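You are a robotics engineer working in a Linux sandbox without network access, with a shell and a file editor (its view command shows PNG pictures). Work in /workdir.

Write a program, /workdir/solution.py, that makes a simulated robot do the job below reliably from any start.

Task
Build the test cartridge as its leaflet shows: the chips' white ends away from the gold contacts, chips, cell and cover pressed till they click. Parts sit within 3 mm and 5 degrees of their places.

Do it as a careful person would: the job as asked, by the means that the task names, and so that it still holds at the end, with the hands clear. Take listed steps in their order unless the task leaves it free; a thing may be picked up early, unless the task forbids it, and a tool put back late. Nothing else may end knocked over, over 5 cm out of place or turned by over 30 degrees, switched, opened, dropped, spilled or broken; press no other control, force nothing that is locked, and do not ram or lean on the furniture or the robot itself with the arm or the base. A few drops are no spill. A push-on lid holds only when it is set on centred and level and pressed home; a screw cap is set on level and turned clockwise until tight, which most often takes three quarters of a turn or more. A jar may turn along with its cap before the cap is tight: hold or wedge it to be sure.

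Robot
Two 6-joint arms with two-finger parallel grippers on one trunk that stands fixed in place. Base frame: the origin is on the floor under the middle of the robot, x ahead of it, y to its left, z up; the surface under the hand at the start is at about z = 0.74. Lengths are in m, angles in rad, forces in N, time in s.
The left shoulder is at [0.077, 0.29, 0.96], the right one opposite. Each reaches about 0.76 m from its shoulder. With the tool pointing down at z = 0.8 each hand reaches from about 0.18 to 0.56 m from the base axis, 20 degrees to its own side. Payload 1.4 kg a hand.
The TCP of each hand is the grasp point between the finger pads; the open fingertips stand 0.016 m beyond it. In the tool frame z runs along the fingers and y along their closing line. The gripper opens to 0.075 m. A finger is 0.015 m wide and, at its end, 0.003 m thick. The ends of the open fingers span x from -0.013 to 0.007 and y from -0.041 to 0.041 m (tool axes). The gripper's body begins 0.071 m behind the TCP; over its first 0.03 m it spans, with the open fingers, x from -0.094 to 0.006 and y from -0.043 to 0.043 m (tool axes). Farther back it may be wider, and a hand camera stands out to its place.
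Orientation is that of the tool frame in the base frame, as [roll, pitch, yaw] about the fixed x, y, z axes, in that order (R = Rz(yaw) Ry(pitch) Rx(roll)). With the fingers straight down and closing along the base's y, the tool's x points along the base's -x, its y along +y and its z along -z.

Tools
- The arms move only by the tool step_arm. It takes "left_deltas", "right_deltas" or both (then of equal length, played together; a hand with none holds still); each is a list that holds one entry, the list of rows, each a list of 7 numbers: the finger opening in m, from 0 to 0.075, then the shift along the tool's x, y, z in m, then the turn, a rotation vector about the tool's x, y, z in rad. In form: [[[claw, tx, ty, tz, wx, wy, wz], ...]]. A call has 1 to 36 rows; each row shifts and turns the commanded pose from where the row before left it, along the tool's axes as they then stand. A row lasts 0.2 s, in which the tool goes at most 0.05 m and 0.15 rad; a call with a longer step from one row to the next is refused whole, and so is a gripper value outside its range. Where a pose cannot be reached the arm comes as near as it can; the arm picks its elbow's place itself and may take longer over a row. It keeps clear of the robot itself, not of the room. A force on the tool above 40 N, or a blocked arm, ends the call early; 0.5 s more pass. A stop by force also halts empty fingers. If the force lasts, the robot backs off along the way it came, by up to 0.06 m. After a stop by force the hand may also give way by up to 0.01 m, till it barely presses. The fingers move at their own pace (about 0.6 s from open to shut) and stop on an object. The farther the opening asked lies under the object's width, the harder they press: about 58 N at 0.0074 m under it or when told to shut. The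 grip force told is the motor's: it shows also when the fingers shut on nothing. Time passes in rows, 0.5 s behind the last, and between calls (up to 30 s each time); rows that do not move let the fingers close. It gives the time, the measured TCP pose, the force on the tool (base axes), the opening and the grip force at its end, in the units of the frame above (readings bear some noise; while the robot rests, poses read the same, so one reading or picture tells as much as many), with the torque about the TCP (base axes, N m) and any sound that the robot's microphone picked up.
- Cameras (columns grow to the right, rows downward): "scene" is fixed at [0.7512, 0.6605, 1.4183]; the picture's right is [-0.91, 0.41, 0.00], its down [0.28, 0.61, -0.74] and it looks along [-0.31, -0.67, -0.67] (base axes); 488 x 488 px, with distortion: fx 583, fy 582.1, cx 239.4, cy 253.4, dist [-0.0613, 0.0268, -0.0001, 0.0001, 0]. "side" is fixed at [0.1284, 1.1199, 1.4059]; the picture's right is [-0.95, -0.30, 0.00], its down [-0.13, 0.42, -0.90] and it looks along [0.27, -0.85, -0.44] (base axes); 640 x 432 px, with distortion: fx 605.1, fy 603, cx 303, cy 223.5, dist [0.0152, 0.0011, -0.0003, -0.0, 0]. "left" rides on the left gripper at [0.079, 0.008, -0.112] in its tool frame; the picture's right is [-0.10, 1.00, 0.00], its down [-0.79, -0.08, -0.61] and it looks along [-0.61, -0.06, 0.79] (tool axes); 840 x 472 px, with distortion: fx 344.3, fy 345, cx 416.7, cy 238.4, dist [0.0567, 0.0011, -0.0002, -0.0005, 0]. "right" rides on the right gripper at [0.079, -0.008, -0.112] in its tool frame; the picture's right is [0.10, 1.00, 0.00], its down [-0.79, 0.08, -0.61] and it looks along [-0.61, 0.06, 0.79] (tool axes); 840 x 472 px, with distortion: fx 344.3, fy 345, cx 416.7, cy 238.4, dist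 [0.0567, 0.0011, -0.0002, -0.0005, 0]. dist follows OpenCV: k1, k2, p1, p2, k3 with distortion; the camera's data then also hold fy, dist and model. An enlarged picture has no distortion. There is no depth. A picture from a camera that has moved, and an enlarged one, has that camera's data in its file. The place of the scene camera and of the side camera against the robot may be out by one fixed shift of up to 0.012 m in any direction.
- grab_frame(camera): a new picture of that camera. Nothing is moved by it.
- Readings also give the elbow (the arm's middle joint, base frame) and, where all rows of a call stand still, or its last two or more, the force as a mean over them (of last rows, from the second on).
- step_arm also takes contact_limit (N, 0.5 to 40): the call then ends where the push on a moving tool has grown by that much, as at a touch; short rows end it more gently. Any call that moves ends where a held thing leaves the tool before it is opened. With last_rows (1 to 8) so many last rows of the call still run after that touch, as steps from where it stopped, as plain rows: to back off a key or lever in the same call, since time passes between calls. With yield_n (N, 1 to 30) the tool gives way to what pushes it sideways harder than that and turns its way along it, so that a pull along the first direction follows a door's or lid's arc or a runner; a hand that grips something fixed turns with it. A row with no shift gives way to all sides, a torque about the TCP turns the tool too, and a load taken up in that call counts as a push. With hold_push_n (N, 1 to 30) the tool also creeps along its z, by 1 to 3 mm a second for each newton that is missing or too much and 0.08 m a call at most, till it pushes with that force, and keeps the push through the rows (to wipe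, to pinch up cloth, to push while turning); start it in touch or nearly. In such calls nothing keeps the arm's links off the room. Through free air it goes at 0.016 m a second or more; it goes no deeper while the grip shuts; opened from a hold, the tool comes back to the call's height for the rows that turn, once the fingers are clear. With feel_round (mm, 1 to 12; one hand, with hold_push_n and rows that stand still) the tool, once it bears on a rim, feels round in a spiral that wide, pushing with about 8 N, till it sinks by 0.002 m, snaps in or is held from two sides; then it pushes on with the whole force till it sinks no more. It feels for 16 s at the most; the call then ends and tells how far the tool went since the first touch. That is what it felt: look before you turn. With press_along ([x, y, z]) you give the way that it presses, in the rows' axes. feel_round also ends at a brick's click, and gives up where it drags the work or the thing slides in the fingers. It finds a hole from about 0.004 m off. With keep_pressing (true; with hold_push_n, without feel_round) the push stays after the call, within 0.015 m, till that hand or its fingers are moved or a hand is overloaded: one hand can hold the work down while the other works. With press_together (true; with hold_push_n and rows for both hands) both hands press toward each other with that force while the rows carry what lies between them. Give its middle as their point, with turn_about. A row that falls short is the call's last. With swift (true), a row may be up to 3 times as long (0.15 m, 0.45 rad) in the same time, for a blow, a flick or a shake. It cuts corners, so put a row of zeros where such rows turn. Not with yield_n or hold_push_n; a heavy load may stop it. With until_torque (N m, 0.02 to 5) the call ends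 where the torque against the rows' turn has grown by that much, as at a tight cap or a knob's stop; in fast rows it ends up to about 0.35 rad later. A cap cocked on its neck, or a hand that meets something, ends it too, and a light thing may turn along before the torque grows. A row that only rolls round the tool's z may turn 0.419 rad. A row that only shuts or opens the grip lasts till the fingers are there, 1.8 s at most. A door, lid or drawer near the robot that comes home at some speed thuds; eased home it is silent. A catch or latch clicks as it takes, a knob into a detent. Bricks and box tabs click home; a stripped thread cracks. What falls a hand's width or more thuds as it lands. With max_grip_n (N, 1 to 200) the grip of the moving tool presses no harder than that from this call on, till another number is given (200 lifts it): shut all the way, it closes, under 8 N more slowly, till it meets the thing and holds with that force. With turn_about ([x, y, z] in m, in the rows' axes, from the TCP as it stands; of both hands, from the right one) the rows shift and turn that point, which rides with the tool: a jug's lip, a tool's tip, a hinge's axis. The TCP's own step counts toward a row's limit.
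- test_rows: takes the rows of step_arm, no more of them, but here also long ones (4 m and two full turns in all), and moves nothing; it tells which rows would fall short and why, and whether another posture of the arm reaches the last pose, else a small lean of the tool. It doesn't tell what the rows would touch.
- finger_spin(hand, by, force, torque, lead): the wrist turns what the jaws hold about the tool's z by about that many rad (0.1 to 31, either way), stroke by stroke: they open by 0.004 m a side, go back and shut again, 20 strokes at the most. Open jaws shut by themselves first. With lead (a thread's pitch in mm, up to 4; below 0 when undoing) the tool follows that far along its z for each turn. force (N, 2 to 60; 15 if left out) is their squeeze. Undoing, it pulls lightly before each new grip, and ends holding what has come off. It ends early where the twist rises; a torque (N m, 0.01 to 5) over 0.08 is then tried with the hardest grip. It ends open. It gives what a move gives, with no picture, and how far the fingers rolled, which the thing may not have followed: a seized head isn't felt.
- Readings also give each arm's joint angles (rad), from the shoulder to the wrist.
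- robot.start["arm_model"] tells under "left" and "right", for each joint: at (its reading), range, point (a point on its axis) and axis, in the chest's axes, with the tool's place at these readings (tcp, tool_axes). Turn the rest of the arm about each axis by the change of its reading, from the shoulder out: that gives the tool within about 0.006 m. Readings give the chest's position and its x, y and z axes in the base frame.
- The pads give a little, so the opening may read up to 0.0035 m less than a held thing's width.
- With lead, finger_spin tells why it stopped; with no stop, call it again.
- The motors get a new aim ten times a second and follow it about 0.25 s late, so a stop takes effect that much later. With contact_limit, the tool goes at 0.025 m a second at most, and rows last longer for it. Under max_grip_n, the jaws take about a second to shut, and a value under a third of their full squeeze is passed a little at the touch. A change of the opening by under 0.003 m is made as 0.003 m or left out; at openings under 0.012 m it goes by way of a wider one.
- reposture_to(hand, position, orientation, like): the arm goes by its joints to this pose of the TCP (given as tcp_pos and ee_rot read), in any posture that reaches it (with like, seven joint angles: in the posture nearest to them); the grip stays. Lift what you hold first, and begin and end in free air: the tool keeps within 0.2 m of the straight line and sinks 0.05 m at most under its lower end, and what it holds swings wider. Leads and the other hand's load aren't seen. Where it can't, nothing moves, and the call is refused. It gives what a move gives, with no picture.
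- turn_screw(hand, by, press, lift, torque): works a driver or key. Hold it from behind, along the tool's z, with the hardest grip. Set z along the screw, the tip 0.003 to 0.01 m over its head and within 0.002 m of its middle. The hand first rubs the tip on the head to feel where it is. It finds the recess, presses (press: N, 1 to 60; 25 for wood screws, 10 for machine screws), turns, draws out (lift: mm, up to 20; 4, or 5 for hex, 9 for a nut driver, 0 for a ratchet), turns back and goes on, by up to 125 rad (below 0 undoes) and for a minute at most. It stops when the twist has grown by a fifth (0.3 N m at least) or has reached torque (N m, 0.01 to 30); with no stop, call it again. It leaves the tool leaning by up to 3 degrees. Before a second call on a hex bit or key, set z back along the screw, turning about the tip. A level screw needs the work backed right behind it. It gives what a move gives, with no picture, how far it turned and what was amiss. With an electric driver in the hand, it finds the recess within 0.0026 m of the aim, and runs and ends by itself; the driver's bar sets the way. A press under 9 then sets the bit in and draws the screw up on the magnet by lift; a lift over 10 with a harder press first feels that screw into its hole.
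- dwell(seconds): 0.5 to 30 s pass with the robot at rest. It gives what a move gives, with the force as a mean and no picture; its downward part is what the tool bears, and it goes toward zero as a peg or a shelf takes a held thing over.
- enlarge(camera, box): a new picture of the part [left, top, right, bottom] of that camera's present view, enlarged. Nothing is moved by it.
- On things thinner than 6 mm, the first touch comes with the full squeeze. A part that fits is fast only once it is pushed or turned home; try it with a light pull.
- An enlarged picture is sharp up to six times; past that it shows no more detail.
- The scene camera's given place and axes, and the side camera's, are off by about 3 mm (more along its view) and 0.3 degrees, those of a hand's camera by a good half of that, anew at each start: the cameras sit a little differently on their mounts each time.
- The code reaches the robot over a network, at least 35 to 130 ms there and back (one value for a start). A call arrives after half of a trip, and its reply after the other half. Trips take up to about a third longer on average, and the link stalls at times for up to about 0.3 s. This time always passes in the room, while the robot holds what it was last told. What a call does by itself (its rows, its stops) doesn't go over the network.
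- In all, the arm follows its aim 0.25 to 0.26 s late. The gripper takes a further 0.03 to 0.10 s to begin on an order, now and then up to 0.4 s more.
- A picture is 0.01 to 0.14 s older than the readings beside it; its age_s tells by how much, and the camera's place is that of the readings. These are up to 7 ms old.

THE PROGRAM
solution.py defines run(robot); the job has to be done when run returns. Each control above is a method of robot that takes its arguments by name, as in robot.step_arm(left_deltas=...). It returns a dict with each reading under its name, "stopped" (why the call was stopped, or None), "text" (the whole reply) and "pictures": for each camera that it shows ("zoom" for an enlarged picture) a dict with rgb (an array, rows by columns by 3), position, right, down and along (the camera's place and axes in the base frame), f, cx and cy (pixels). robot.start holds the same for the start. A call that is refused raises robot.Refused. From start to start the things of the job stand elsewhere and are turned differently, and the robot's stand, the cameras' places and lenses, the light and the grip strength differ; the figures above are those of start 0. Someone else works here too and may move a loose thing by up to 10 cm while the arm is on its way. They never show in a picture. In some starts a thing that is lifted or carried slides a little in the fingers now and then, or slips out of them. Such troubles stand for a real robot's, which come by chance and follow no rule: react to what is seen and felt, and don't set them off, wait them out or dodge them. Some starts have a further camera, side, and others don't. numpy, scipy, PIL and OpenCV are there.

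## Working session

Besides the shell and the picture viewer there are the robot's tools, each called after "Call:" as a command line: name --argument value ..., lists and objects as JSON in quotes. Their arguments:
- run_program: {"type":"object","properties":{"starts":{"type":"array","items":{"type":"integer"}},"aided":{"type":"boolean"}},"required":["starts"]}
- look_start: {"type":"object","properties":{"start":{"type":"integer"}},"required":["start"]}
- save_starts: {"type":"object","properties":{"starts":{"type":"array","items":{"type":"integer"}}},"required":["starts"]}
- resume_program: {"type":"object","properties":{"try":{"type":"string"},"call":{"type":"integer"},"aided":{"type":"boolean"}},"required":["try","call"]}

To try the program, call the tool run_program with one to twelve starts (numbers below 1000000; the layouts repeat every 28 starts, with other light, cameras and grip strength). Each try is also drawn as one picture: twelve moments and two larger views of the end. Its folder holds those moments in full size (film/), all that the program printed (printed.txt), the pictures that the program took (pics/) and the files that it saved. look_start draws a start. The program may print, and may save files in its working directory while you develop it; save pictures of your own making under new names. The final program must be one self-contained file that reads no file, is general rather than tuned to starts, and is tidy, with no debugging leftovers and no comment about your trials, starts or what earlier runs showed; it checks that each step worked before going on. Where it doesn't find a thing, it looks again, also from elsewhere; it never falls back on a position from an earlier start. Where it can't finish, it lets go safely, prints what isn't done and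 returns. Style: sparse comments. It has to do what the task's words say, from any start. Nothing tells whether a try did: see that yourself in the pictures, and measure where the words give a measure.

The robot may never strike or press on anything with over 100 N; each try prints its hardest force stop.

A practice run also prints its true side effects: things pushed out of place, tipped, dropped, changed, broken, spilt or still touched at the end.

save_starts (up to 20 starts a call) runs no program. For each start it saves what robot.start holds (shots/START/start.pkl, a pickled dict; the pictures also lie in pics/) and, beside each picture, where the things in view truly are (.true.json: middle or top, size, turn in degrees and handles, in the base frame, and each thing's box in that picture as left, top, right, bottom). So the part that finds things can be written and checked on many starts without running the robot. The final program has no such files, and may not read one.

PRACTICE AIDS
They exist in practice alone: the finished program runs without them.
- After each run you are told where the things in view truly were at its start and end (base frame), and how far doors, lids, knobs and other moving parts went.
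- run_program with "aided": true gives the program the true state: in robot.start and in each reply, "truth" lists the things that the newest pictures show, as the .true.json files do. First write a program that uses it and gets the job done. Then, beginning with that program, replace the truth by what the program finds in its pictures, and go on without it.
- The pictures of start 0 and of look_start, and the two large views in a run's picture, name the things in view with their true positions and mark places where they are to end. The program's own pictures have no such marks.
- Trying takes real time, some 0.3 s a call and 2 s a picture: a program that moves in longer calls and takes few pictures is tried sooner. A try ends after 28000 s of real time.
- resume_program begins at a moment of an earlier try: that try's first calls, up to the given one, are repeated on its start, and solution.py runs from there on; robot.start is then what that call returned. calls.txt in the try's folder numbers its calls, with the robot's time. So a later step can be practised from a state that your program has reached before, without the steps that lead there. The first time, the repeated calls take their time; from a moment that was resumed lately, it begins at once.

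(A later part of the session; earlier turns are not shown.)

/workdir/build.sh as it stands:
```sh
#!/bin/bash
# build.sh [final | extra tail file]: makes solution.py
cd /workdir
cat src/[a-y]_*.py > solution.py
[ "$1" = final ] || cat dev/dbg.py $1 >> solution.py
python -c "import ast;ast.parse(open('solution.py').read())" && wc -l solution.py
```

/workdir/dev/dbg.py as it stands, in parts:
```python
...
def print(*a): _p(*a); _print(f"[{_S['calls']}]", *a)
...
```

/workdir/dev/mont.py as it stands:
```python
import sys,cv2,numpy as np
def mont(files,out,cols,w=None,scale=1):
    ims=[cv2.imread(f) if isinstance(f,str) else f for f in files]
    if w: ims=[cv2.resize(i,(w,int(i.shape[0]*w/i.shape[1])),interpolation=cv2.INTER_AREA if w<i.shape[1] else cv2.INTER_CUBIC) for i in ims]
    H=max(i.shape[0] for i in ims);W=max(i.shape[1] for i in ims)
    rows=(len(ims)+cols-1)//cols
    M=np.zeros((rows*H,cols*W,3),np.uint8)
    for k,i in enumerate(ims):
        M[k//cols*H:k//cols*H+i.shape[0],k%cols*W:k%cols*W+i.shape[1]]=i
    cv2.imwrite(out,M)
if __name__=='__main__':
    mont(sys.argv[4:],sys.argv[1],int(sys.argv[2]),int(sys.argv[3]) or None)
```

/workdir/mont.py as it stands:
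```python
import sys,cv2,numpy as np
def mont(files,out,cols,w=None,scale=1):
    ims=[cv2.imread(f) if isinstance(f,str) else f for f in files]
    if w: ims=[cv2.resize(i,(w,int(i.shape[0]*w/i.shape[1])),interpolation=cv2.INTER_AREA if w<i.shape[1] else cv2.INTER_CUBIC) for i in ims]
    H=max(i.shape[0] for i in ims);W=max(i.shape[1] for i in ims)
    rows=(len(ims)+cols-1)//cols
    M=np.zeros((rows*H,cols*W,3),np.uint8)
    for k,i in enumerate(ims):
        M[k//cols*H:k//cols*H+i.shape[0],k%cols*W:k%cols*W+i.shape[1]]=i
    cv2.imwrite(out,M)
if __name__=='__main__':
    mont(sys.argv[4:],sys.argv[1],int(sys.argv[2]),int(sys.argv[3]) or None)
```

Call:
run_program --starts '[162,163,164,165,166,167,168,169,170,171,172,173]'

```text
start 162: the program ran to its end; ended at 510 s after 383 calls; force stops 0; side effects: none; picture: runs/065_start162/film.png
truly, at the start (base frame, m): cartridge board middle [0.573, 0.255, 0.767], turned -90.0 degrees; program chip middle [0.529, 0.379, 0.745], turned -86.0 degrees; picture chip middle [0.438, 0.075, 0.756], turned -73.0 degrees; memory chip middle [0.652, 0.279, 0.745], turned 131.0 degrees; logic chip middle [0.48, -0.055, 0.763], turned -90.0 degrees; coin cell middle [0.48, -0.125, 0.763], turned -90.0 degrees; cartridge cover middle [0.593, -0.127, 0.761], turned -113.0 degrees; cartridge bottom shell middle [0.51, 0.07, 0.757], turned -90.0 degrees; cartridge kit board middle [0.525, 0.07, 0.751], turned -90.0 degrees
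truly, at the end (base frame, m): cartridge board middle [0.51, 0.07, 0.762], turned -90.0 degrees; program chip middle [0.514, 0.115, 0.765], turned -90.0 degrees; picture chip middle [0.515, 0.092, 0.766], turned -90.0 degrees; memory chip middle [0.514, 0.069, 0.765], turned -90.0 degrees; cartridge cover middle [0.51, 0.07, 0.764], turned -90.0 degrees
The cartridge is built.

start 163: the program ran to its end; ended at 652 s after 495 calls; force stops 0; side effects: none; picture: runs/065_start163/film.png
truly, at the start (base frame, m): cartridge board middle [0.573, 0.105, 0.767], turned -90.0 degrees; program chip middle [0.398, -0.076, 0.745], turned -161.0 degrees; picture chip middle [0.427, 0.08, 0.756], turned 105.0 degrees; memory chip middle [0.44, -0.165, 0.756], turned 121.0 degrees; logic chip middle [0.48, -0.205, 0.763], turned -90.0 degrees; coin cell middle [0.48, -0.275, 0.763], turned -90.0 degrees; cartridge cover middle [0.578, -0.291, 0.761], turned 93.0 degrees
truly, at the end (base frame, m): cartridge board middle [0.511, -0.08, 0.762], turned -90.0 degrees; program chip middle [0.515, -0.035, 0.766], turned -90.0 degrees; picture chip middle [0.515, -0.058, 0.766], turned -90.0 degrees; memory chip middle [0.515, -0.081, 0.765], turned -90.0 degrees; logic chip middle [0.515, -0.1, 0.766], turned -90.0 degrees; coin cell middle [0.517, -0.122, 0.765], turned -90.0 degrees; cartridge cover middle [0.511, -0.08, 0.764], turned -90.0 degrees; cartridge bottom shell middle [0.511, -0.08, 0.757], turned -90.0 degrees
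Trouble: the cover is not where it was
Trouble: the cover is not where it was
The cartridge is built.

start 164: the program ran to its end; ended at 456 s after 371 calls; force stops 0; side effects: none; picture: runs/065_start164/film.png
truly, at the start (base frame, m): cartridge board middle [0.573, 0.105, 0.767], turned -90.0 degrees; program chip middle [0.44, -0.058, 0.756], turned -61.0 degrees; picture chip middle [0.396, 0.152, 0.745], turned -150.0 degrees; memory chip middle [0.417, -0.116, 0.752], turned -81.0 degrees; logic chip middle [0.48, -0.205, 0.763], turned -90.0 degrees; coin cell middle [0.48, -0.275, 0.763], turned -90.0 degrees; cartridge cover middle [0.6, -0.176, 0.761], turned -97.0 degrees; cartridge bottom shell middle [0.51, -0.08, 0.757], turned -90.0 degrees; cartridge kit board middle [0.525, -0.08, 0.751], turned -90.0 degrees; cartridge leaflet middle [0.765, -0.08, 0.873], turned -90.0 degrees
truly, at the end (base frame, m): cartridge board middle [0.511, -0.08, 0.762], turned -90.0 degrees; program chip middle [0.515, -0.035, 0.766], turned -90.0 degrees; picture chip middle [0.515, -0.058, 0.765], turned -90.0 degrees; memory chip middle [0.515, -0.081, 0.766], turned -90.0 degrees; logic chip middle [0.515, -0.1, 0.765], turned -90.0 degrees; coin cell middle [0.517, -0.122, 0.765], turned -90.0 degrees; cartridge cover middle [0.511, -0.08, 0.764], turned -90.0 degrees; cartridge bottom shell middle [0.511, -0.08, 0.757], turned -90.0 degrees
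Trouble: stopped in row 9 (right hand): the held thing left the tool; the commanded pose is now the measured one
The cartridge is built.

start 165: the program ran to its end; ended at 351 s after 297 calls; force stops 0; side effects: none; picture: runs/065_start165/film.png
truly, at the start (base frame, m): cartridge board middle [0.573, 0.205, 0.767], turned -90.0 degrees; program chip middle [0.437, 0.223, 0.756], turned 115.0 degrees; picture chip middle [0.5, 0.296, 0.756], turned -136.0 degrees; memory chip middle [0.437, 0.008, 0.756], turned 153.0 degrees; logic chip middle [0.48, -0.105, 0.763], turned -90.0 degrees; coin cell middle [0.48, -0.175, 0.763], turned -90.0 degrees; cartridge cover middle [0.581, -0.107, 0.761], turned 169.0 degrees
truly, at the end (base frame, m): cartridge board middle [0.511, 0.019, 0.762], turned -90.0 degrees; program chip middle [0.515, 0.065, 0.765], turned -90.0 degrees; picture chip middle [0.515, 0.041, 0.766], turned -90.0 degrees; memory chip middle [0.515, 0.019, 0.766], turned -90.0 degrees; logic chip middle [0.515, 0.0, 0.765], turned -90.0 degrees; coin cell middle [0.517, -0.023, 0.765], turned -90.0 degrees; cartridge cover middle [0.511, 0.02, 0.764], turned -90.0 degrees
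The cartridge is built.

start 166: the program ran to its end; ended at 418 s after 337 calls; force stops 0; side effects: none; picture: runs/065_start166/film.png
truly, at the start (base frame, m): cartridge board middle [0.523, 0.205, 0.767], turned -90.0 degrees; program chip middle [0.386, 0.09, 0.756], turned -151.0 degrees; picture chip middle [0.609, 0.282, 0.745], turned 46.0 degrees; memory chip middle [0.465, 0.115, 0.756], turned 77.0 degrees; logic chip middle [0.43, -0.105, 0.763], turned -90.0 degrees; coin cell middle [0.43, -0.175, 0.763], turned -90.0 degrees; cartridge cover middle [0.525, -0.109, 0.761], turned -21.0 degrees
truly, at the end (base frame, m): cartridge board middle [0.461, 0.021, 0.762], turned -90.0 degrees; program chip middle [0.465, 0.066, 0.765], turned -90.0 degrees; picture chip middle [0.465, 0.043, 0.765], turned -90.0 degrees; memory chip middle [0.465, 0.02, 0.766], turned -90.0 degrees; logic chip middle [0.465, 0.001, 0.765], turned -90.0 degrees; coin cell middle [0.467, -0.021, 0.765], turned -90.0 degrees; cartridge cover middle [0.46, 0.02, 0.764], turned -90.0 degrees
The cartridge is built.

start 167: the program ran to its end; ended at 492 s after 373 calls; force stops 0; side effects: none; picture: runs/065_start167/film.png
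truly, at the start (base frame, m): cartridge board middle [0.573, 0.205, 0.767], turned -90.0 degrees; program chip middle [0.42, 0.068, 0.754], turned -118.0 degrees; picture chip middle [0.439, -0.058, 0.756], turned 140.0 degrees; memory chip middle [0.45, 0.15, 0.756], turned -170.0 degrees; logic chip middle [0.48, -0.105, 0.763], turned -90.0 degrees; coin cell middle [0.48, -0.175, 0.763], turned -90.0 degrees; cartridge cover middle [0.587, -0.181, 0.761], turned 96.0 degrees; cartridge bottom shell middle [0.51, 0.02, 0.757], turned -90.0 degrees; cartridge kit board middle [0.525, 0.02, 0.751], turned -90.0 degrees
truly, at the end (base frame, m): cartridge board middle [0.511, 0.019, 0.762], turned -90.0 degrees; program chip middle [0.515, 0.064, 0.765], turned -90.0 degrees; picture chip middle [0.515, 0.041, 0.766], turned -90.0 degrees; memory chip middle [0.515, 0.018, 0.765], turned -90.0 degrees; logic chip middle [0.515, 0.0, 0.765], turned -90.0 degrees; coin cell middle [0.517, -0.023, 0.765], turned -90.0 degrees; cartridge cover middle [0.51, 0.02, 0.764], turned -90.0 degrees
Trouble: the cover is not where it was
The cartridge is built.

start 168: the program ran to its end; ended at 623 s after 492 calls; force stops 0; side effects: none; picture: runs/065_start168/film.png
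truly, at the start (base frame, m): cartridge board middle [0.573, 0.205, 0.767], turned -90.0 degrees; program chip middle [0.508, 0.334, 0.745], turned 136.0 degrees; picture chip middle [0.398, -0.062, 0.745], turned -159.0 degrees; memory chip middle [0.401, 0.173, 0.745], turned 10.0 degrees; logic chip middle [0.48, -0.105, 0.763], turned -90.0 degrees; coin cell middle [0.48, -0.175, 0.763], turned -90.0 degrees; cartridge cover middle [0.591, -0.155, 0.761], turned -45.0 degrees; cartridge bottom shell middle [0.51, 0.02, 0.757], turned -90.0 degrees; cartridge kit board middle [0.525, 0.02, 0.751], turned -90.0 degrees
truly, at the end (base frame, m): cartridge board middle [0.511, 0.019, 0.762], turned -90.0 degrees; program chip middle [0.515, 0.064, 0.765], turned -90.0 degrees; picture chip middle [0.515, 0.041, 0.765], turned -90.0 degrees; memory chip middle [0.516, 0.018, 0.765], turned -90.0 degrees; logic chip middle [0.516, 0.0, 0.765], turned -90.0 degrees; coin cell middle [0.517, -0.023, 0.765], turned -90.0 degrees; cartridge cover middle [0.511, 0.019, 0.764], turned -90.0 degrees
Trouble: the picture chip does not sit in its place
Trouble: the memory chip is not where it was
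The cartridge is built.

start 169: the program ran to its end; ended at 524 s after 410 calls; force stops 0; side effects: none; picture: runs/065_start169/film.png
truly, at the start (base frame, m): cartridge board middle [0.573, 0.205, 0.767], turned -90.0 degrees; program chip middle [0.396, -0.086, 0.745], turned -179.0 degrees; picture chip middle [0.415, 0.075, 0.752], turned -104.0 degrees; memory chip middle [0.564, 0.287, 0.756], turned -80.0 degrees; logic chip middle [0.48, -0.105, 0.763], turned -90.0 degrees; coin cell middle [0.48, -0.175, 0.763], turned -90.0 degrees; cartridge cover middle [0.59, -0.192, 0.761], turned -130.0 degrees
truly, at the end (base frame, m): cartridge board middle [0.511, 0.02, 0.762], turned -90.0 degrees; program chip middle [0.515, 0.065, 0.765], turned -90.0 degrees; picture chip middle [0.515, 0.042, 0.765], turned -90.0 degrees; memory chip middle [0.515, 0.019, 0.765], turned -90.0 degrees; coin cell middle [0.517, -0.022, 0.765], turned -90.0 degrees; cartridge cover middle [0.511, 0.02, 0.764], turned -90.0 degrees
Trouble: the fingers missed the coin cell
Trouble: the coin cell is not where it was
The cartridge is built.

start 170: the program ran to its end; ended at 484 s after 362 calls; force stops 0; side effects: none; picture: runs/065_start170/film.png
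truly, at the start (base frame, m): cartridge board middle [0.573, 0.155, 0.767], turned -90.0 degrees; program chip middle [0.383, 0.184, 0.745], turned 171.0 degrees; picture chip middle [0.431, -0.057, 0.756], turned 38.0 degrees; memory chip middle [0.442, 0.003, 0.756], turned 148.0 degrees; logic chip middle [0.48, -0.155, 0.763], turned -90.0 degrees; coin cell middle [0.48, -0.225, 0.763], turned -90.0 degrees; cartridge cover middle [0.598, -0.049, 0.761], turned 79.0 degrees; cartridge bottom shell middle [0.51, -0.03, 0.757], turned -90.0 degrees; cartridge kit board middle [0.525, -0.03, 0.751], turned -90.0 degrees; cartridge leaflet middle [0.755, -0.078, 0.873], turned -90.0 degrees
truly, at the end (base frame, m): cartridge board middle [0.511, -0.03, 0.762], turned -90.0 degrees; program chip middle [0.515, 0.015, 0.766], turned -90.0 degrees; picture chip middle [0.515, -0.008, 0.765], turned -90.0 degrees; memory chip middle [0.515, -0.031, 0.766], turned -90.0 degrees; logic chip middle [0.515, -0.05, 0.765], turned -90.0 degrees; coin cell middle [0.516, -0.072, 0.765], turned -91.0 degrees; cartridge cover middle [0.511, -0.03, 0.764], turned -90.0 degrees
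Trouble: stopped in row 6 (left hand): the held thing left the tool; the commanded pose is now the measured one
The cartridge is built.

start 171: the program ran to its end; ended at 550 s after 413 calls; force stops 0; side effects: none; picture: runs/065_start171/film.png
truly, at the start (base frame, m): cartridge board middle [0.573, 0.255, 0.767], turned -90.0 degrees; program chip middle [0.435, 0.209, 0.756], turned -86.0 degrees; picture chip middle [0.397, 0.015, 0.745], turned 151.0 degrees; memory chip middle [0.527, 0.374, 0.745], turned -35.0 degrees; logic chip middle [0.48, -0.055, 0.763], turned -90.0 degrees; coin cell middle [0.48, -0.125, 0.763], turned -90.0 degrees; cartridge cover middle [0.598, 0.055, 0.761], turned -96.0 degrees; cartridge bottom shell middle [0.51, 0.07, 0.757], turned -90.0 degrees; cartridge kit board middle [0.525, 0.07, 0.751], turned -90.0 degrees
truly, at the end (base frame, m): cartridge board middle [0.51, 0.07, 0.762], turned -90.0 degrees; program chip middle [0.514, 0.115, 0.765], turned -90.0 degrees; picture chip middle [0.514, 0.092, 0.765], turned -90.0 degrees; memory chip middle [0.514, 0.069, 0.765], turned -90.0 degrees; logic chip middle [0.514, 0.05, 0.765], turned -90.0 degrees; coin cell middle [0.516, 0.028, 0.765], turned -90.0 degrees; cartridge cover middle [0.51, 0.07, 0.764], turned -90.0 degrees
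Trouble: the big chip is not where it was
The cartridge is built.

start 172: the program ran to its end; ended at 381 s after 294 calls; force stops 0; side effects: none; picture: runs/065_start172/film.png
truly, at the start (base frame, m): cartridge board middle [0.573, 0.205, 0.767], turned -90.0 degrees; program chip middle [0.568, 0.289, 0.756], turned 103.0 degrees; picture chip middle [0.436, 0.122, 0.756], turned -99.0 degrees; memory chip middle [0.435, 0.204, 0.756], turned -121.0 degrees; logic chip middle [0.48, -0.105, 0.763], turned -90.0 degrees; coin cell middle [0.48, -0.175, 0.763], turned -90.0 degrees; cartridge cover middle [0.601, -0.135, 0.761], turned 76.0 degrees
truly, at the end (base frame, m): cartridge board middle [0.51, 0.02, 0.762], turned -90.0 degrees; program chip middle [0.514, 0.065, 0.766], turned -90.0 degrees; picture chip middle [0.514, 0.042, 0.766], turned -90.0 degrees; memory chip middle [0.514, 0.019, 0.766], turned -90.0 degrees; logic chip middle [0.514, 0.0, 0.766], turned -91.0 degrees; coin cell middle [0.516, -0.022, 0.765], turned -90.0 degrees; cartridge cover middle [0.51, 0.02, 0.764], turned -90.0 degrees
The cartridge is built.

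start 173: the program ran to its end; ended at 391 s after 324 calls; force stops 0; side effects: none; picture: runs/065_start173/film.png
truly, at the start (base frame, m): cartridge board middle [0.523, 0.205, 0.767], turned -90.0 degrees; program chip middle [0.466, 0.327, 0.745], turned -58.0 degrees; picture chip middle [0.378, 0.184, 0.756], turned 146.0 degrees; memory chip middle [0.388, 0.255, 0.756], turned 18.0 degrees; logic chip middle [0.43, -0.105, 0.763], turned -90.0 degrees; coin cell middle [0.43, -0.175, 0.763], turned -90.0 degrees; cartridge cover middle [0.523, -0.165, 0.761], turned -90.0 degrees
truly, at the end (base frame, m): cartridge board middle [0.461, 0.02, 0.762], turned -90.0 degrees; program chip middle [0.465, 0.065, 0.766], turned -90.0 degrees; picture chip middle [0.465, 0.042, 0.765], turned -90.0 degrees; memory chip middle [0.465, 0.019, 0.766], turned -90.0 degrees; logic chip middle [0.465, 0.001, 0.766], turned -89.0 degrees; coin cell middle [0.467, -0.022, 0.765], turned -90.0 degrees; cartridge cover middle [0.461, 0.02, 0.764], turned -90.0 degrees
The cartridge is built.
```

```bash
cd /workdir; for s in 162 169; do ls runs/065_start$s/pics | tail -8 | tr '\n' ' '; echo; done; ls runs/065_start162/film
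```

```text
411_left.json 411_left.png 413_zoom.json 413_zoom.png 415_zoom.json 415_zoom.png 423_zoom.json 423_zoom.png 
430_left.json 430_left.png 432_zoom.json 432_zoom.png 434_zoom.json 434_zoom.png 448_zoom.json 448_zoom.png 
00_0s.png
01_17s.png
02_48s.png
03_80s.png
04_102s.png
05_128s.png
06_175s.png
07_219s.png
08_273s.png
09_346s.png
10_430s.png
11_510s.png
```

View /workdir/runs/065_start162/film.png

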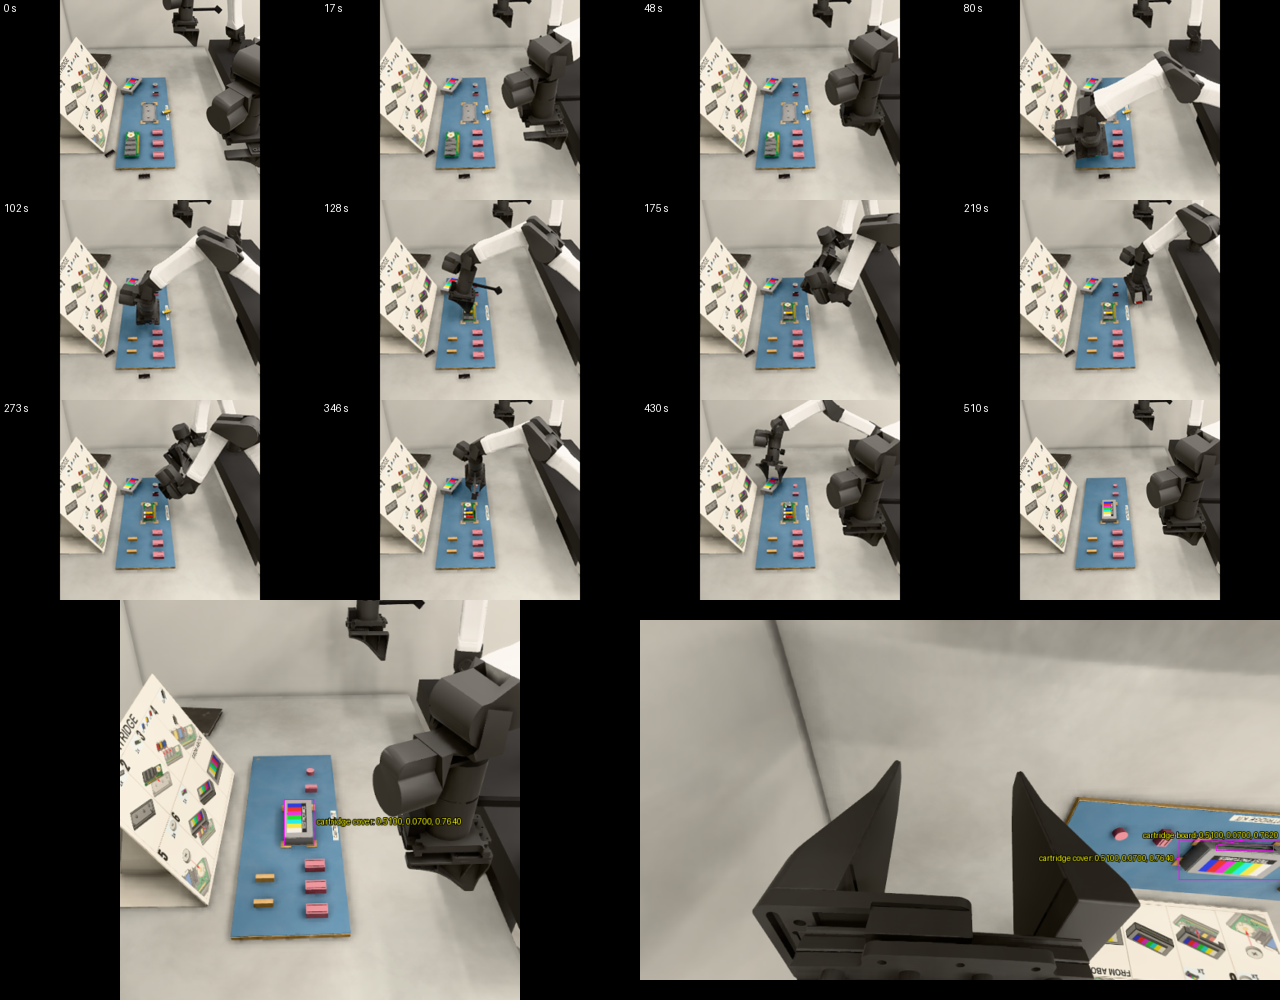

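```bash
cd /workdir && rm -f view/a.png; for s in 162 169; do ls runs/065_start$s/pics/*.png | tail -32 | xargs -n1 basename | tr '\n' ' '; echo; done; python mont.py view/a.png 5 330 $(ls runs/065_start162/pics/*.png | tail -30 | head -15) $(ls runs/065_start169/pics/*.png | tail -30 | head -15)
```

```text
335_zoom.png 338_zoom.png 340_zoom.png 352_zoom.png 354_right.png 355_zoom.png 357_zoom.png 360_zoom.png 362_zoom.png 364_zoom.png 367_zoom.png 369_right.png 370_zoom.png 372_right.png 376_zoom.png 380_left.png 381_zoom.png 383_zoom.png 385_zoom.png 387_zoom.png 390_zoom.png 392_left.png 393_zoom.png 395_zoom.png 398_zoom.png 400_zoom.png 402_zoom.png 409_zoom.png 411_left.png 413_zoom.png 415_zoom.png 423_zoom.png 
353_zoom.png 354_zoom.png 356_right.png 357_zoom.png 359_zoom.png 361_zoom.png 363_zoom.png 366_zoom.png 369_right.png 370_zoom.png 372_zoom.png 374_zoom.png 376_zoom.png 378_zoom.png 395_zoom.png 397_right.png 398_zoom.png 400_zoom.png 402_zoom.png 404_zoom.png 407_zoom.png 409_right.png 410_zoom.png 412_zoom.png 414_zoom.png 417_zoom.png 419_zoom.png 427_zoom.png 430_left.png 432_zoom.png 434_zoom.png 448_zoom.png 
```

View /workdir/view/a.png

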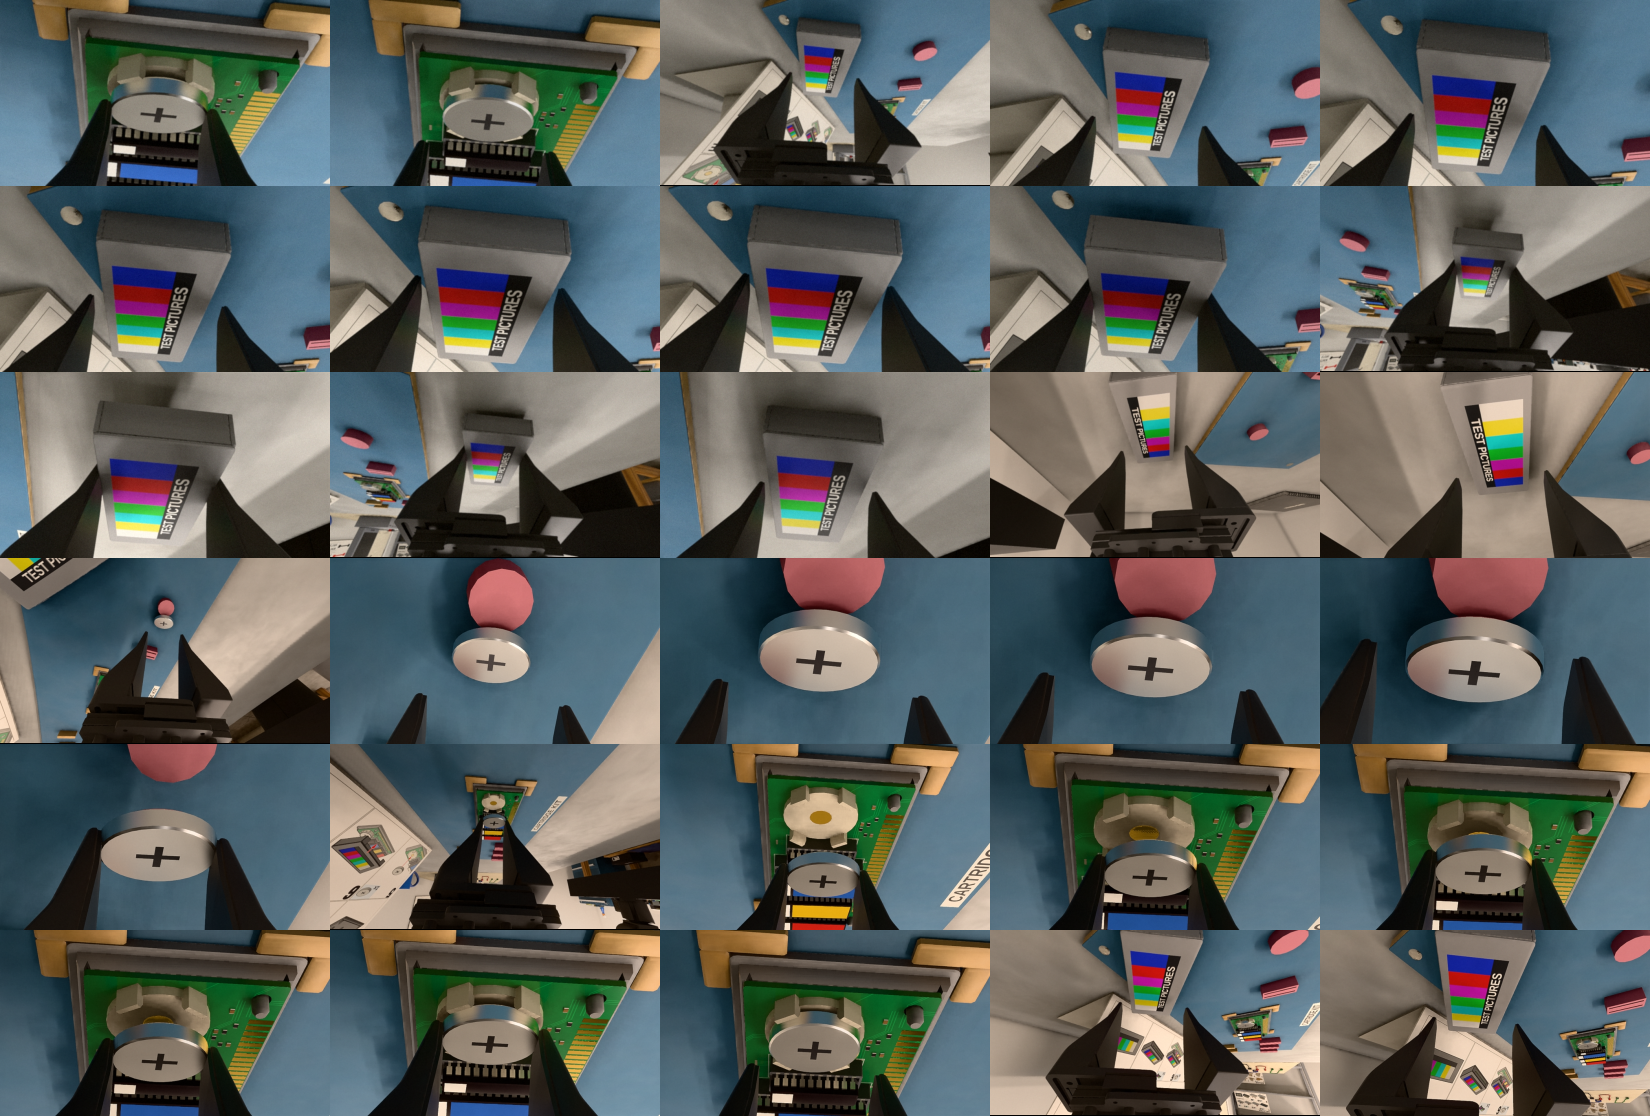

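```bash
cd /workdir && rm -f view/a.png; ls runs/065_start169/pics/*.png | tail -52 | head -24 | xargs -n1 basename | tr '\n' ' '; python mont.py view/a.png 6 280 $(ls runs/065_start169/pics/*.png | tail -52 | head -24); sed -n '285,325p' runs/065_start169/calls.txt | cut -c1-150
```

```text
297_zoom.png 300_zoom.png 309_zoom.png 311_right.png 312_zoom.png 314_zoom.png 316_zoom.png 329_scene.png 331_right.png 332_zoom.png 333_right.png 334_zoom.png 337_scene.png 339_right.png 341_right.png 344_left.png 346_left.png 350_right.png 351_zoom.png 352_zoom.png 353_zoom.png 354_zoom.png 356_right.png 357_zoom.png 285 362.6 s step_arm
286 364.4 s step_arm
287 365.4 s step_arm
288 366.2 s step_arm
289 368.4 s step_arm
290 369.8 s step_arm
291 370.7 s step_arm
292 374.7 s step_arm
293 375.5 s reposture_to
294 375.6 s grab_frame
295 380.2 s step_arm
296 380.3 s grab_frame
297 380.5 s enlarge
298 381.4 s grab_frame
299 381.8 s enlarge
300 383.5 s step_arm
301 387.4 s step_arm
302 387.5 s grab_frame
303 392.0 s step_arm
304 392.1 s grab_frame
305 393.8 s dwell
306 393.9 s grab_frame
307 398.2 s step_arm
308 402.0 s step_arm
309 402.1 s grab_frame
310 403.8 s dwell
311 403.9 s grab_frame
312 408.1 s step_arm
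313 411.7 s step_arm
314 411.8 s grab_frame
315 412.1 s enlarge
316 412.6 s enlarge
317 413.1 s enlarge
318 413.9 s enlarge
319 420.3 s step_arm
320 420.4 s grab_frame
321 420.6 s enlarge
322 422.8 s step_arm
323 422.9 s enlarge
324 425.2 s step_arm
325 425.2 s enlarge
```

View /workdir/view/a.png

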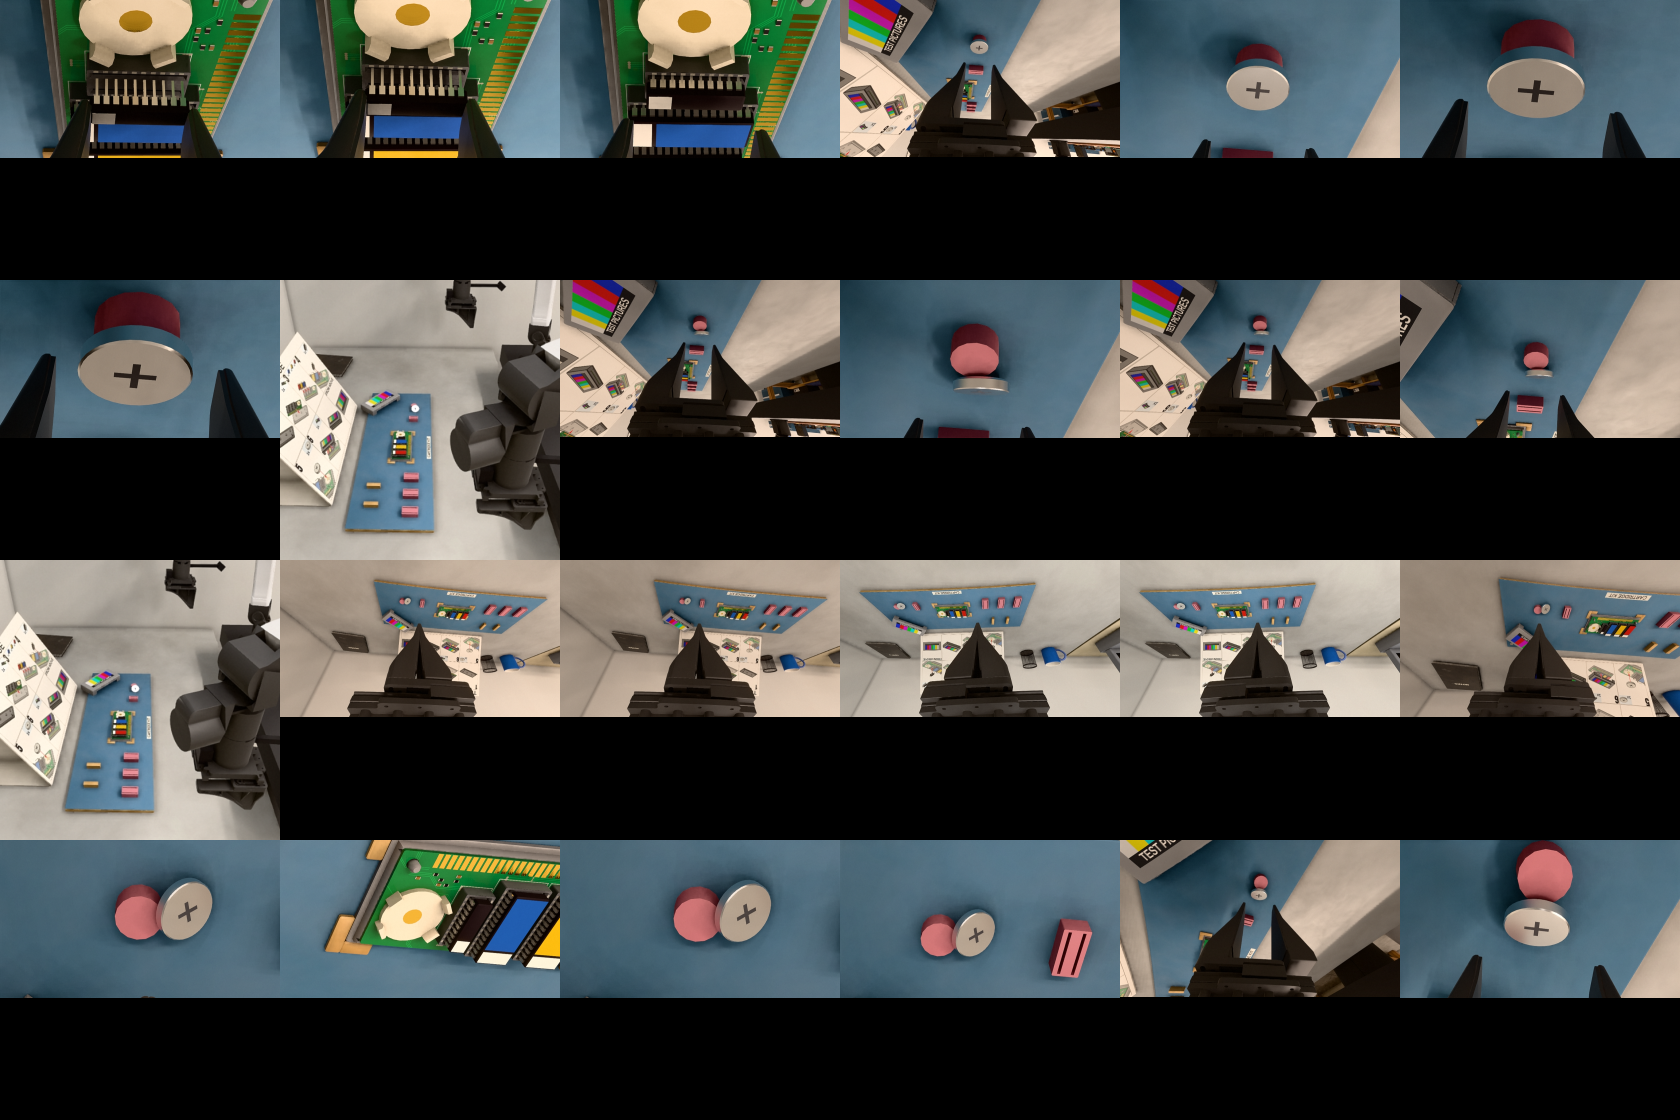

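```bash
cd /workdir && cp solution.py final_065.py && ./build.sh
```

```text
2444 solution.py
```

Call:
run_program --starts '[163,168,169]'

```text
start 163: the program ran to its end; ended at 522 s after 408 calls; force stops 0; side effects: none; picture: runs/066_start163/film.png
truly, at the start (base frame, m): cartridge board middle [0.573, 0.105, 0.767], turned -90.0 degrees; program chip middle [0.398, -0.076, 0.745], turned -161.0 degrees; picture chip middle [0.427, 0.08, 0.756], turned 105.0 degrees; memory chip middle [0.44, -0.165, 0.756], turned 121.0 degrees; logic chip middle [0.48, -0.205, 0.763], turned -90.0 degrees; coin cell middle [0.48, -0.275, 0.763], turned -90.0 degrees; cartridge cover middle [0.578, -0.291, 0.761], turned 93.0 degrees
truly, at the end (base frame, m): cartridge board middle [0.511, -0.08, 0.762], turned -90.0 degrees; program chip middle [0.515, -0.035, 0.766], turned -90.0 degrees; picture chip middle [0.515, -0.058, 0.765], turned -90.0 degrees; memory chip middle [0.515, -0.081, 0.766], turned -90.0 degrees; logic chip middle [0.515, -0.1, 0.766], turned -90.0 degrees; coin cell middle [0.517, -0.122, 0.765], turned -90.0 degrees; cartridge cover middle [0.511, -0.08, 0.764], turned -90.0 degrees; cartridge bottom shell middle [0.511, -0.08, 0.757], turned -90.0 degrees
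[408] The cartridge is built.

start 168: the program ran to its end; ended at 526 s after 407 calls; force stops 0; side effects: none; picture: runs/066_start168/film.png
truly, at the start (base frame, m): cartridge board middle [0.573, 0.205, 0.767], turned -90.0 degrees; program chip middle [0.508, 0.334, 0.745], turned 136.0 degrees; picture chip middle [0.398, -0.062, 0.745], turned -159.0 degrees; memory chip middle [0.401, 0.173, 0.745], turned 10.0 degrees; logic chip middle [0.48, -0.105, 0.763], turned -90.0 degrees; coin cell middle [0.48, -0.175, 0.763], turned -90.0 degrees; cartridge cover middle [0.591, -0.155, 0.761], turned -45.0 degrees; cartridge bottom shell middle [0.51, 0.02, 0.757], turned -90.0 degrees; cartridge kit board middle [0.525, 0.02, 0.751], turned -90.0 degrees
truly, at the end (base frame, m): cartridge board middle [0.511, 0.019, 0.762], turned -90.0 degrees; program chip middle [0.515, 0.064, 0.766], turned -90.0 degrees; picture chip middle [0.514, 0.041, 0.765], turned -90.0 degrees; memory chip middle [0.515, 0.018, 0.765], turned -90.0 degrees; logic chip middle [0.515, 0.0, 0.765], turned -90.0 degrees; coin cell middle [0.517, -0.023, 0.765], turned -90.0 degrees; cartridge cover middle [0.511, 0.02, 0.764], turned -90.0 degrees
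[407] The cartridge is built.

start 169: the program ran to its end; ended at 462 s after 373 calls; force stops 0; side effects: none; picture: runs/066_start169/film.png
truly, at the start (base frame, m): cartridge board middle [0.573, 0.205, 0.767], turned -90.0 degrees; program chip middle [0.396, -0.086, 0.745], turned -179.0 degrees; picture chip middle [0.415, 0.075, 0.752], turned -104.0 degrees; memory chip middle [0.564, 0.287, 0.756], turned -80.0 degrees; logic chip middle [0.48, -0.105, 0.763], turned -90.0 degrees; coin cell middle [0.48, -0.175, 0.763], turned -90.0 degrees; cartridge cover middle [0.59, -0.192, 0.761], turned -130.0 degrees
truly, at the end (base frame, m): cartridge board middle [0.511, 0.02, 0.762], turned -90.0 degrees; program chip middle [0.515, 0.065, 0.765], turned -90.0 degrees; picture chip middle [0.515, 0.042, 0.765], turned -90.0 degrees; memory chip middle [0.515, 0.019, 0.765], turned -90.0 degrees; coin cell middle [0.517, -0.022, 0.765], turned -91.0 degrees; cartridge cover middle [0.511, 0.02, 0.764], turned -90.0 degrees
[373] The cartridge is built.
```

```bash
cd /workdir && for s in 163 168; do echo $s; ls runs/065_start$s/pics/*_scene.png | xargs -n1 basename | tr '\n' ' '; ls runs/065_start$s/pics/*.png | wc -l; done; python - <<'E'
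import glob,os
for s in (163,168):
    f=sorted(glob.glob(f'/workdir/runs/065_start{s}/pics/*.png'))
    print(s,[ (i,os.path.basename(x)) for i,x in enumerate(f) if 'scene' in x])
E
```

```text
163
000_scene.png 005_scene.png 390_scene.png 448_scene.png 228
168
000_scene.png 006_scene.png 276_scene.png 359_scene.png 188
163 [(2, '000_scene.png'), (6, '005_scene.png'), (154, '390_scene.png'), (189, '448_scene.png')]
168 [(2, '000_scene.png'), (6, '006_scene.png'), (84, '276_scene.png'), (118, '359_scene.png')]
```

```bash
cd /workdir && rm -f view/a.png view/b.png; python mont.py view/a.png 7 270 $(ls runs/065_start163/pics/*.png | sed -n '148,154p;156,189p;191,192p'); python mont.py view/b.png 6 300 $(ls runs/065_start168/pics/*.png | sed -n '73,84p;86,97p')
```

```text
(no output)
```

View /workdir/view/a.png

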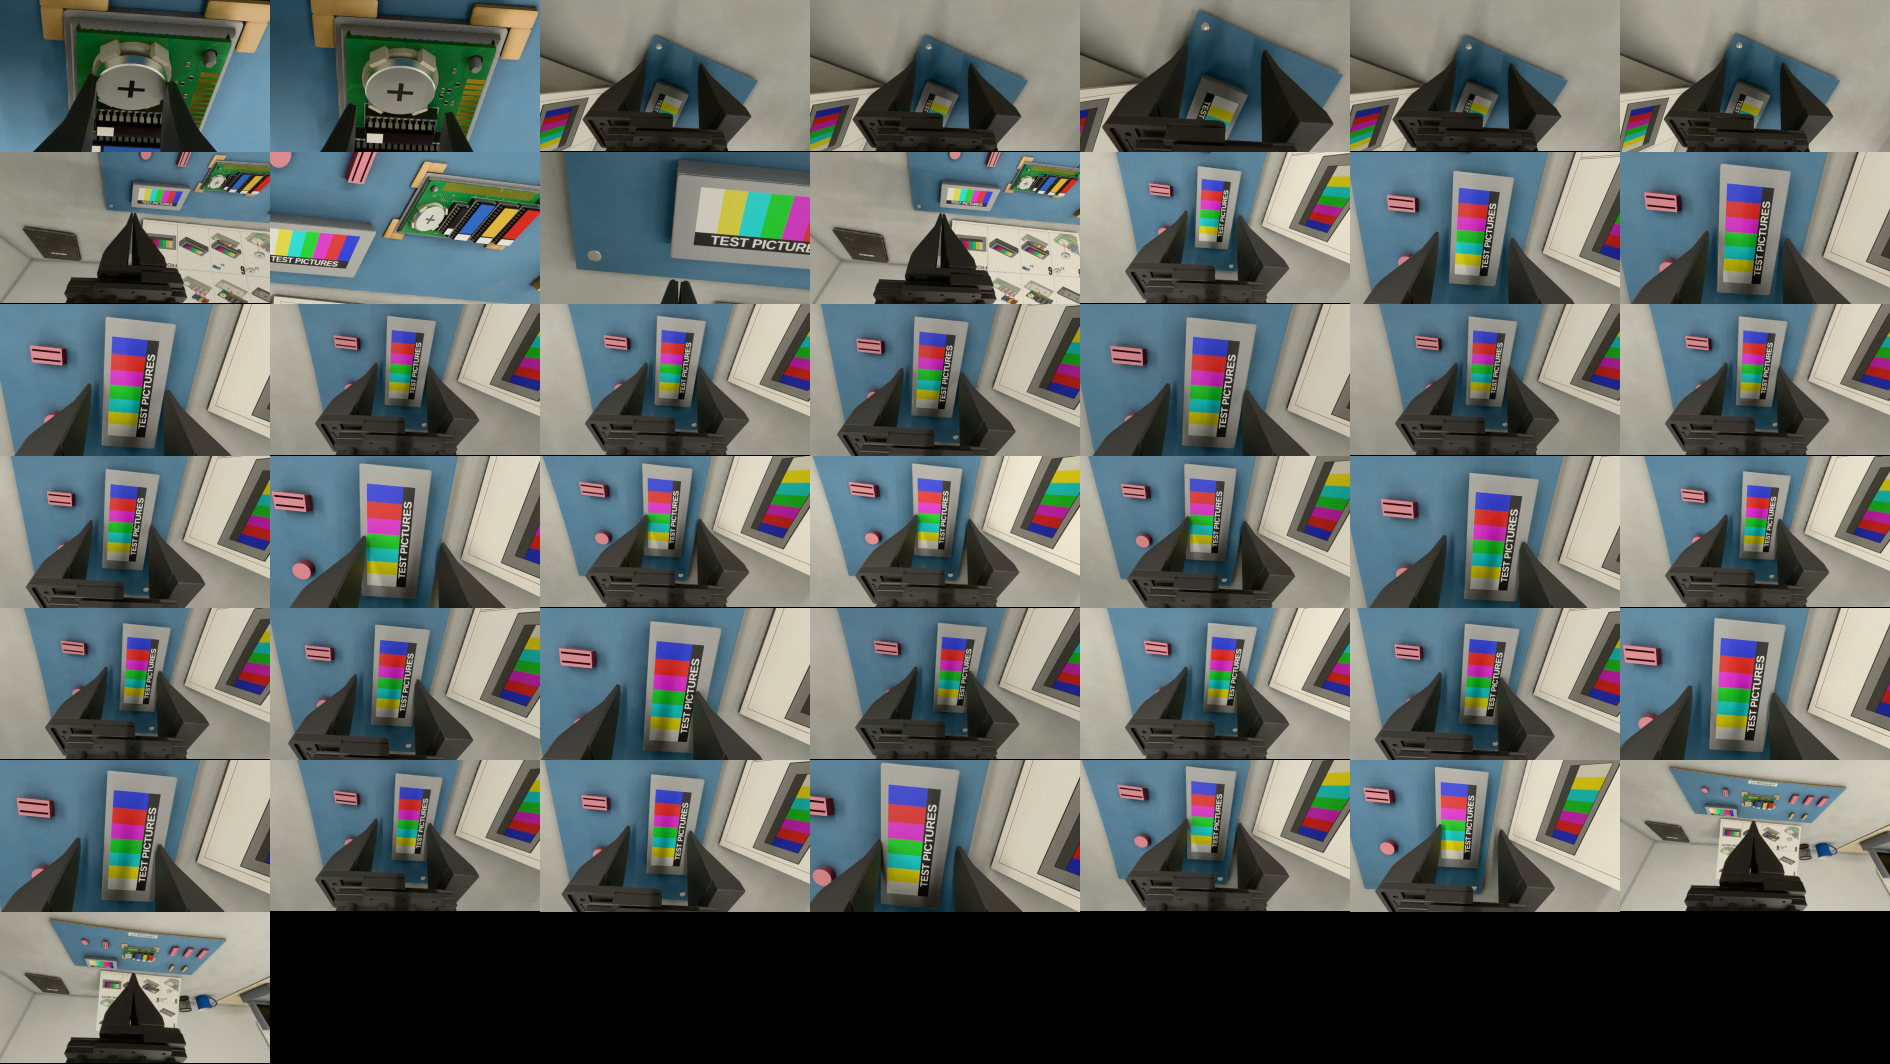

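View /workdir/view/b.png

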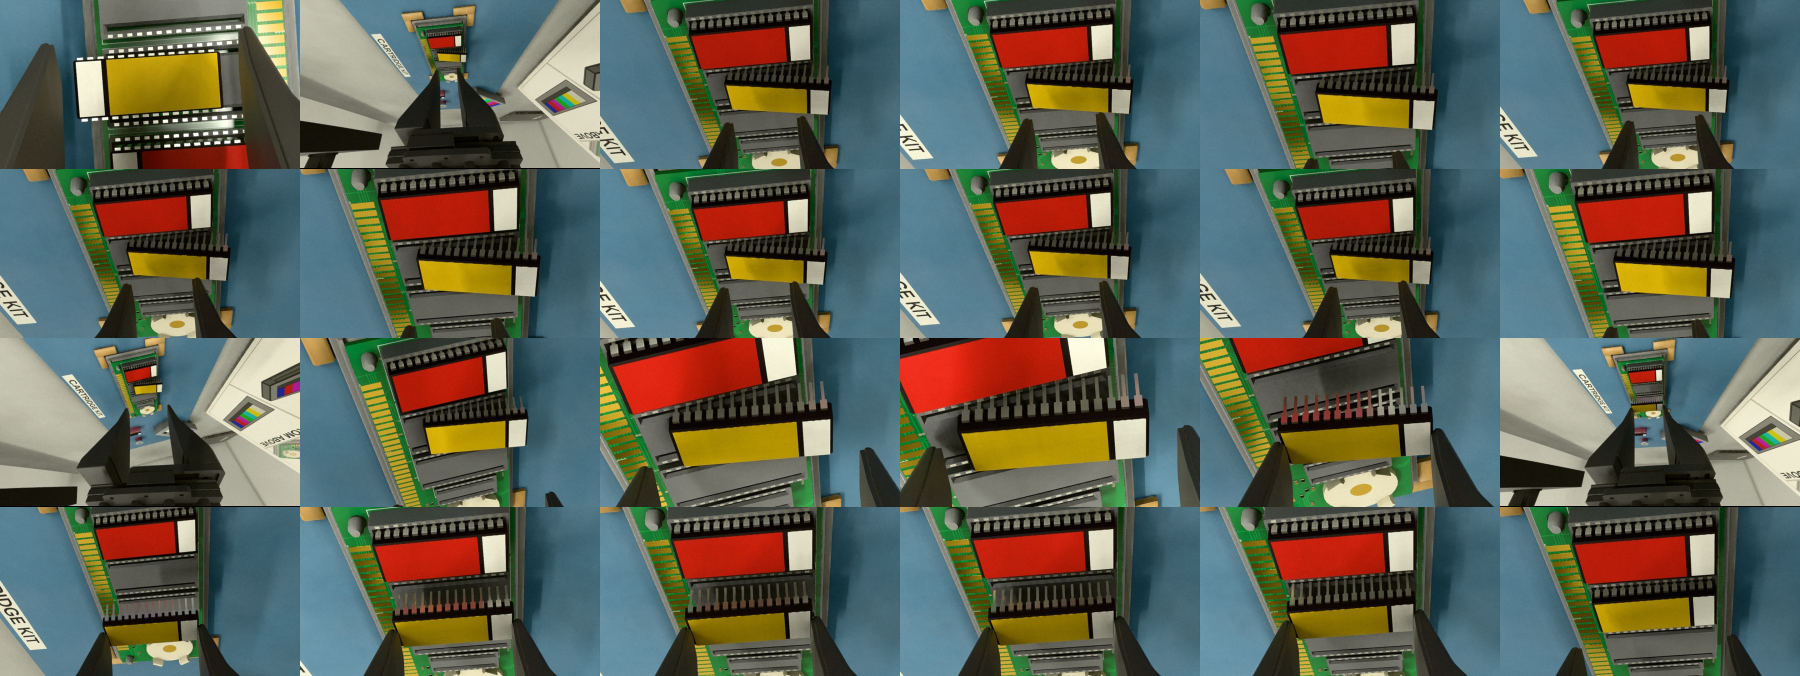

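```bash
cd /workdir && rm -f view/a.png; ls runs/065_start168/pics/*.png | sed -n '64,84p' | xargs -n1 basename | tr '\n' ' '; python mont.py view/a.png 3 600 $(ls runs/065_start168/pics/*.png | sed -n '66,77p'); cat runs/065_start168/pics/$(ls runs/065_start168/pics | grep json | sed -n 73p)
```

```text
159_zoom.png 161_left.png 162_zoom.png 165_zoom.png 167_zoom.png 169_zoom.png 172_zoom.png 174_zoom.png 177_zoom.png 199_zoom.png 202_left.png 204_zoom.png 206_zoom.png 224_zoom.png 226_zoom.png 228_zoom.png 248_zoom.png 250_zoom.png 252_zoom.png 254_zoom.png 273_zoom.png {"position": [0.5082, 0.0439, 0.9321], "right": [-0.9949, 0.0671, -0.0757], "down": [0.0649, 0.9974, 0.0313], "along": [0.0776, 0.0262, -0.9966], "f": 1776.3, "cx": 427.0, "cy": 336.6, "age_s": 0.049}
```

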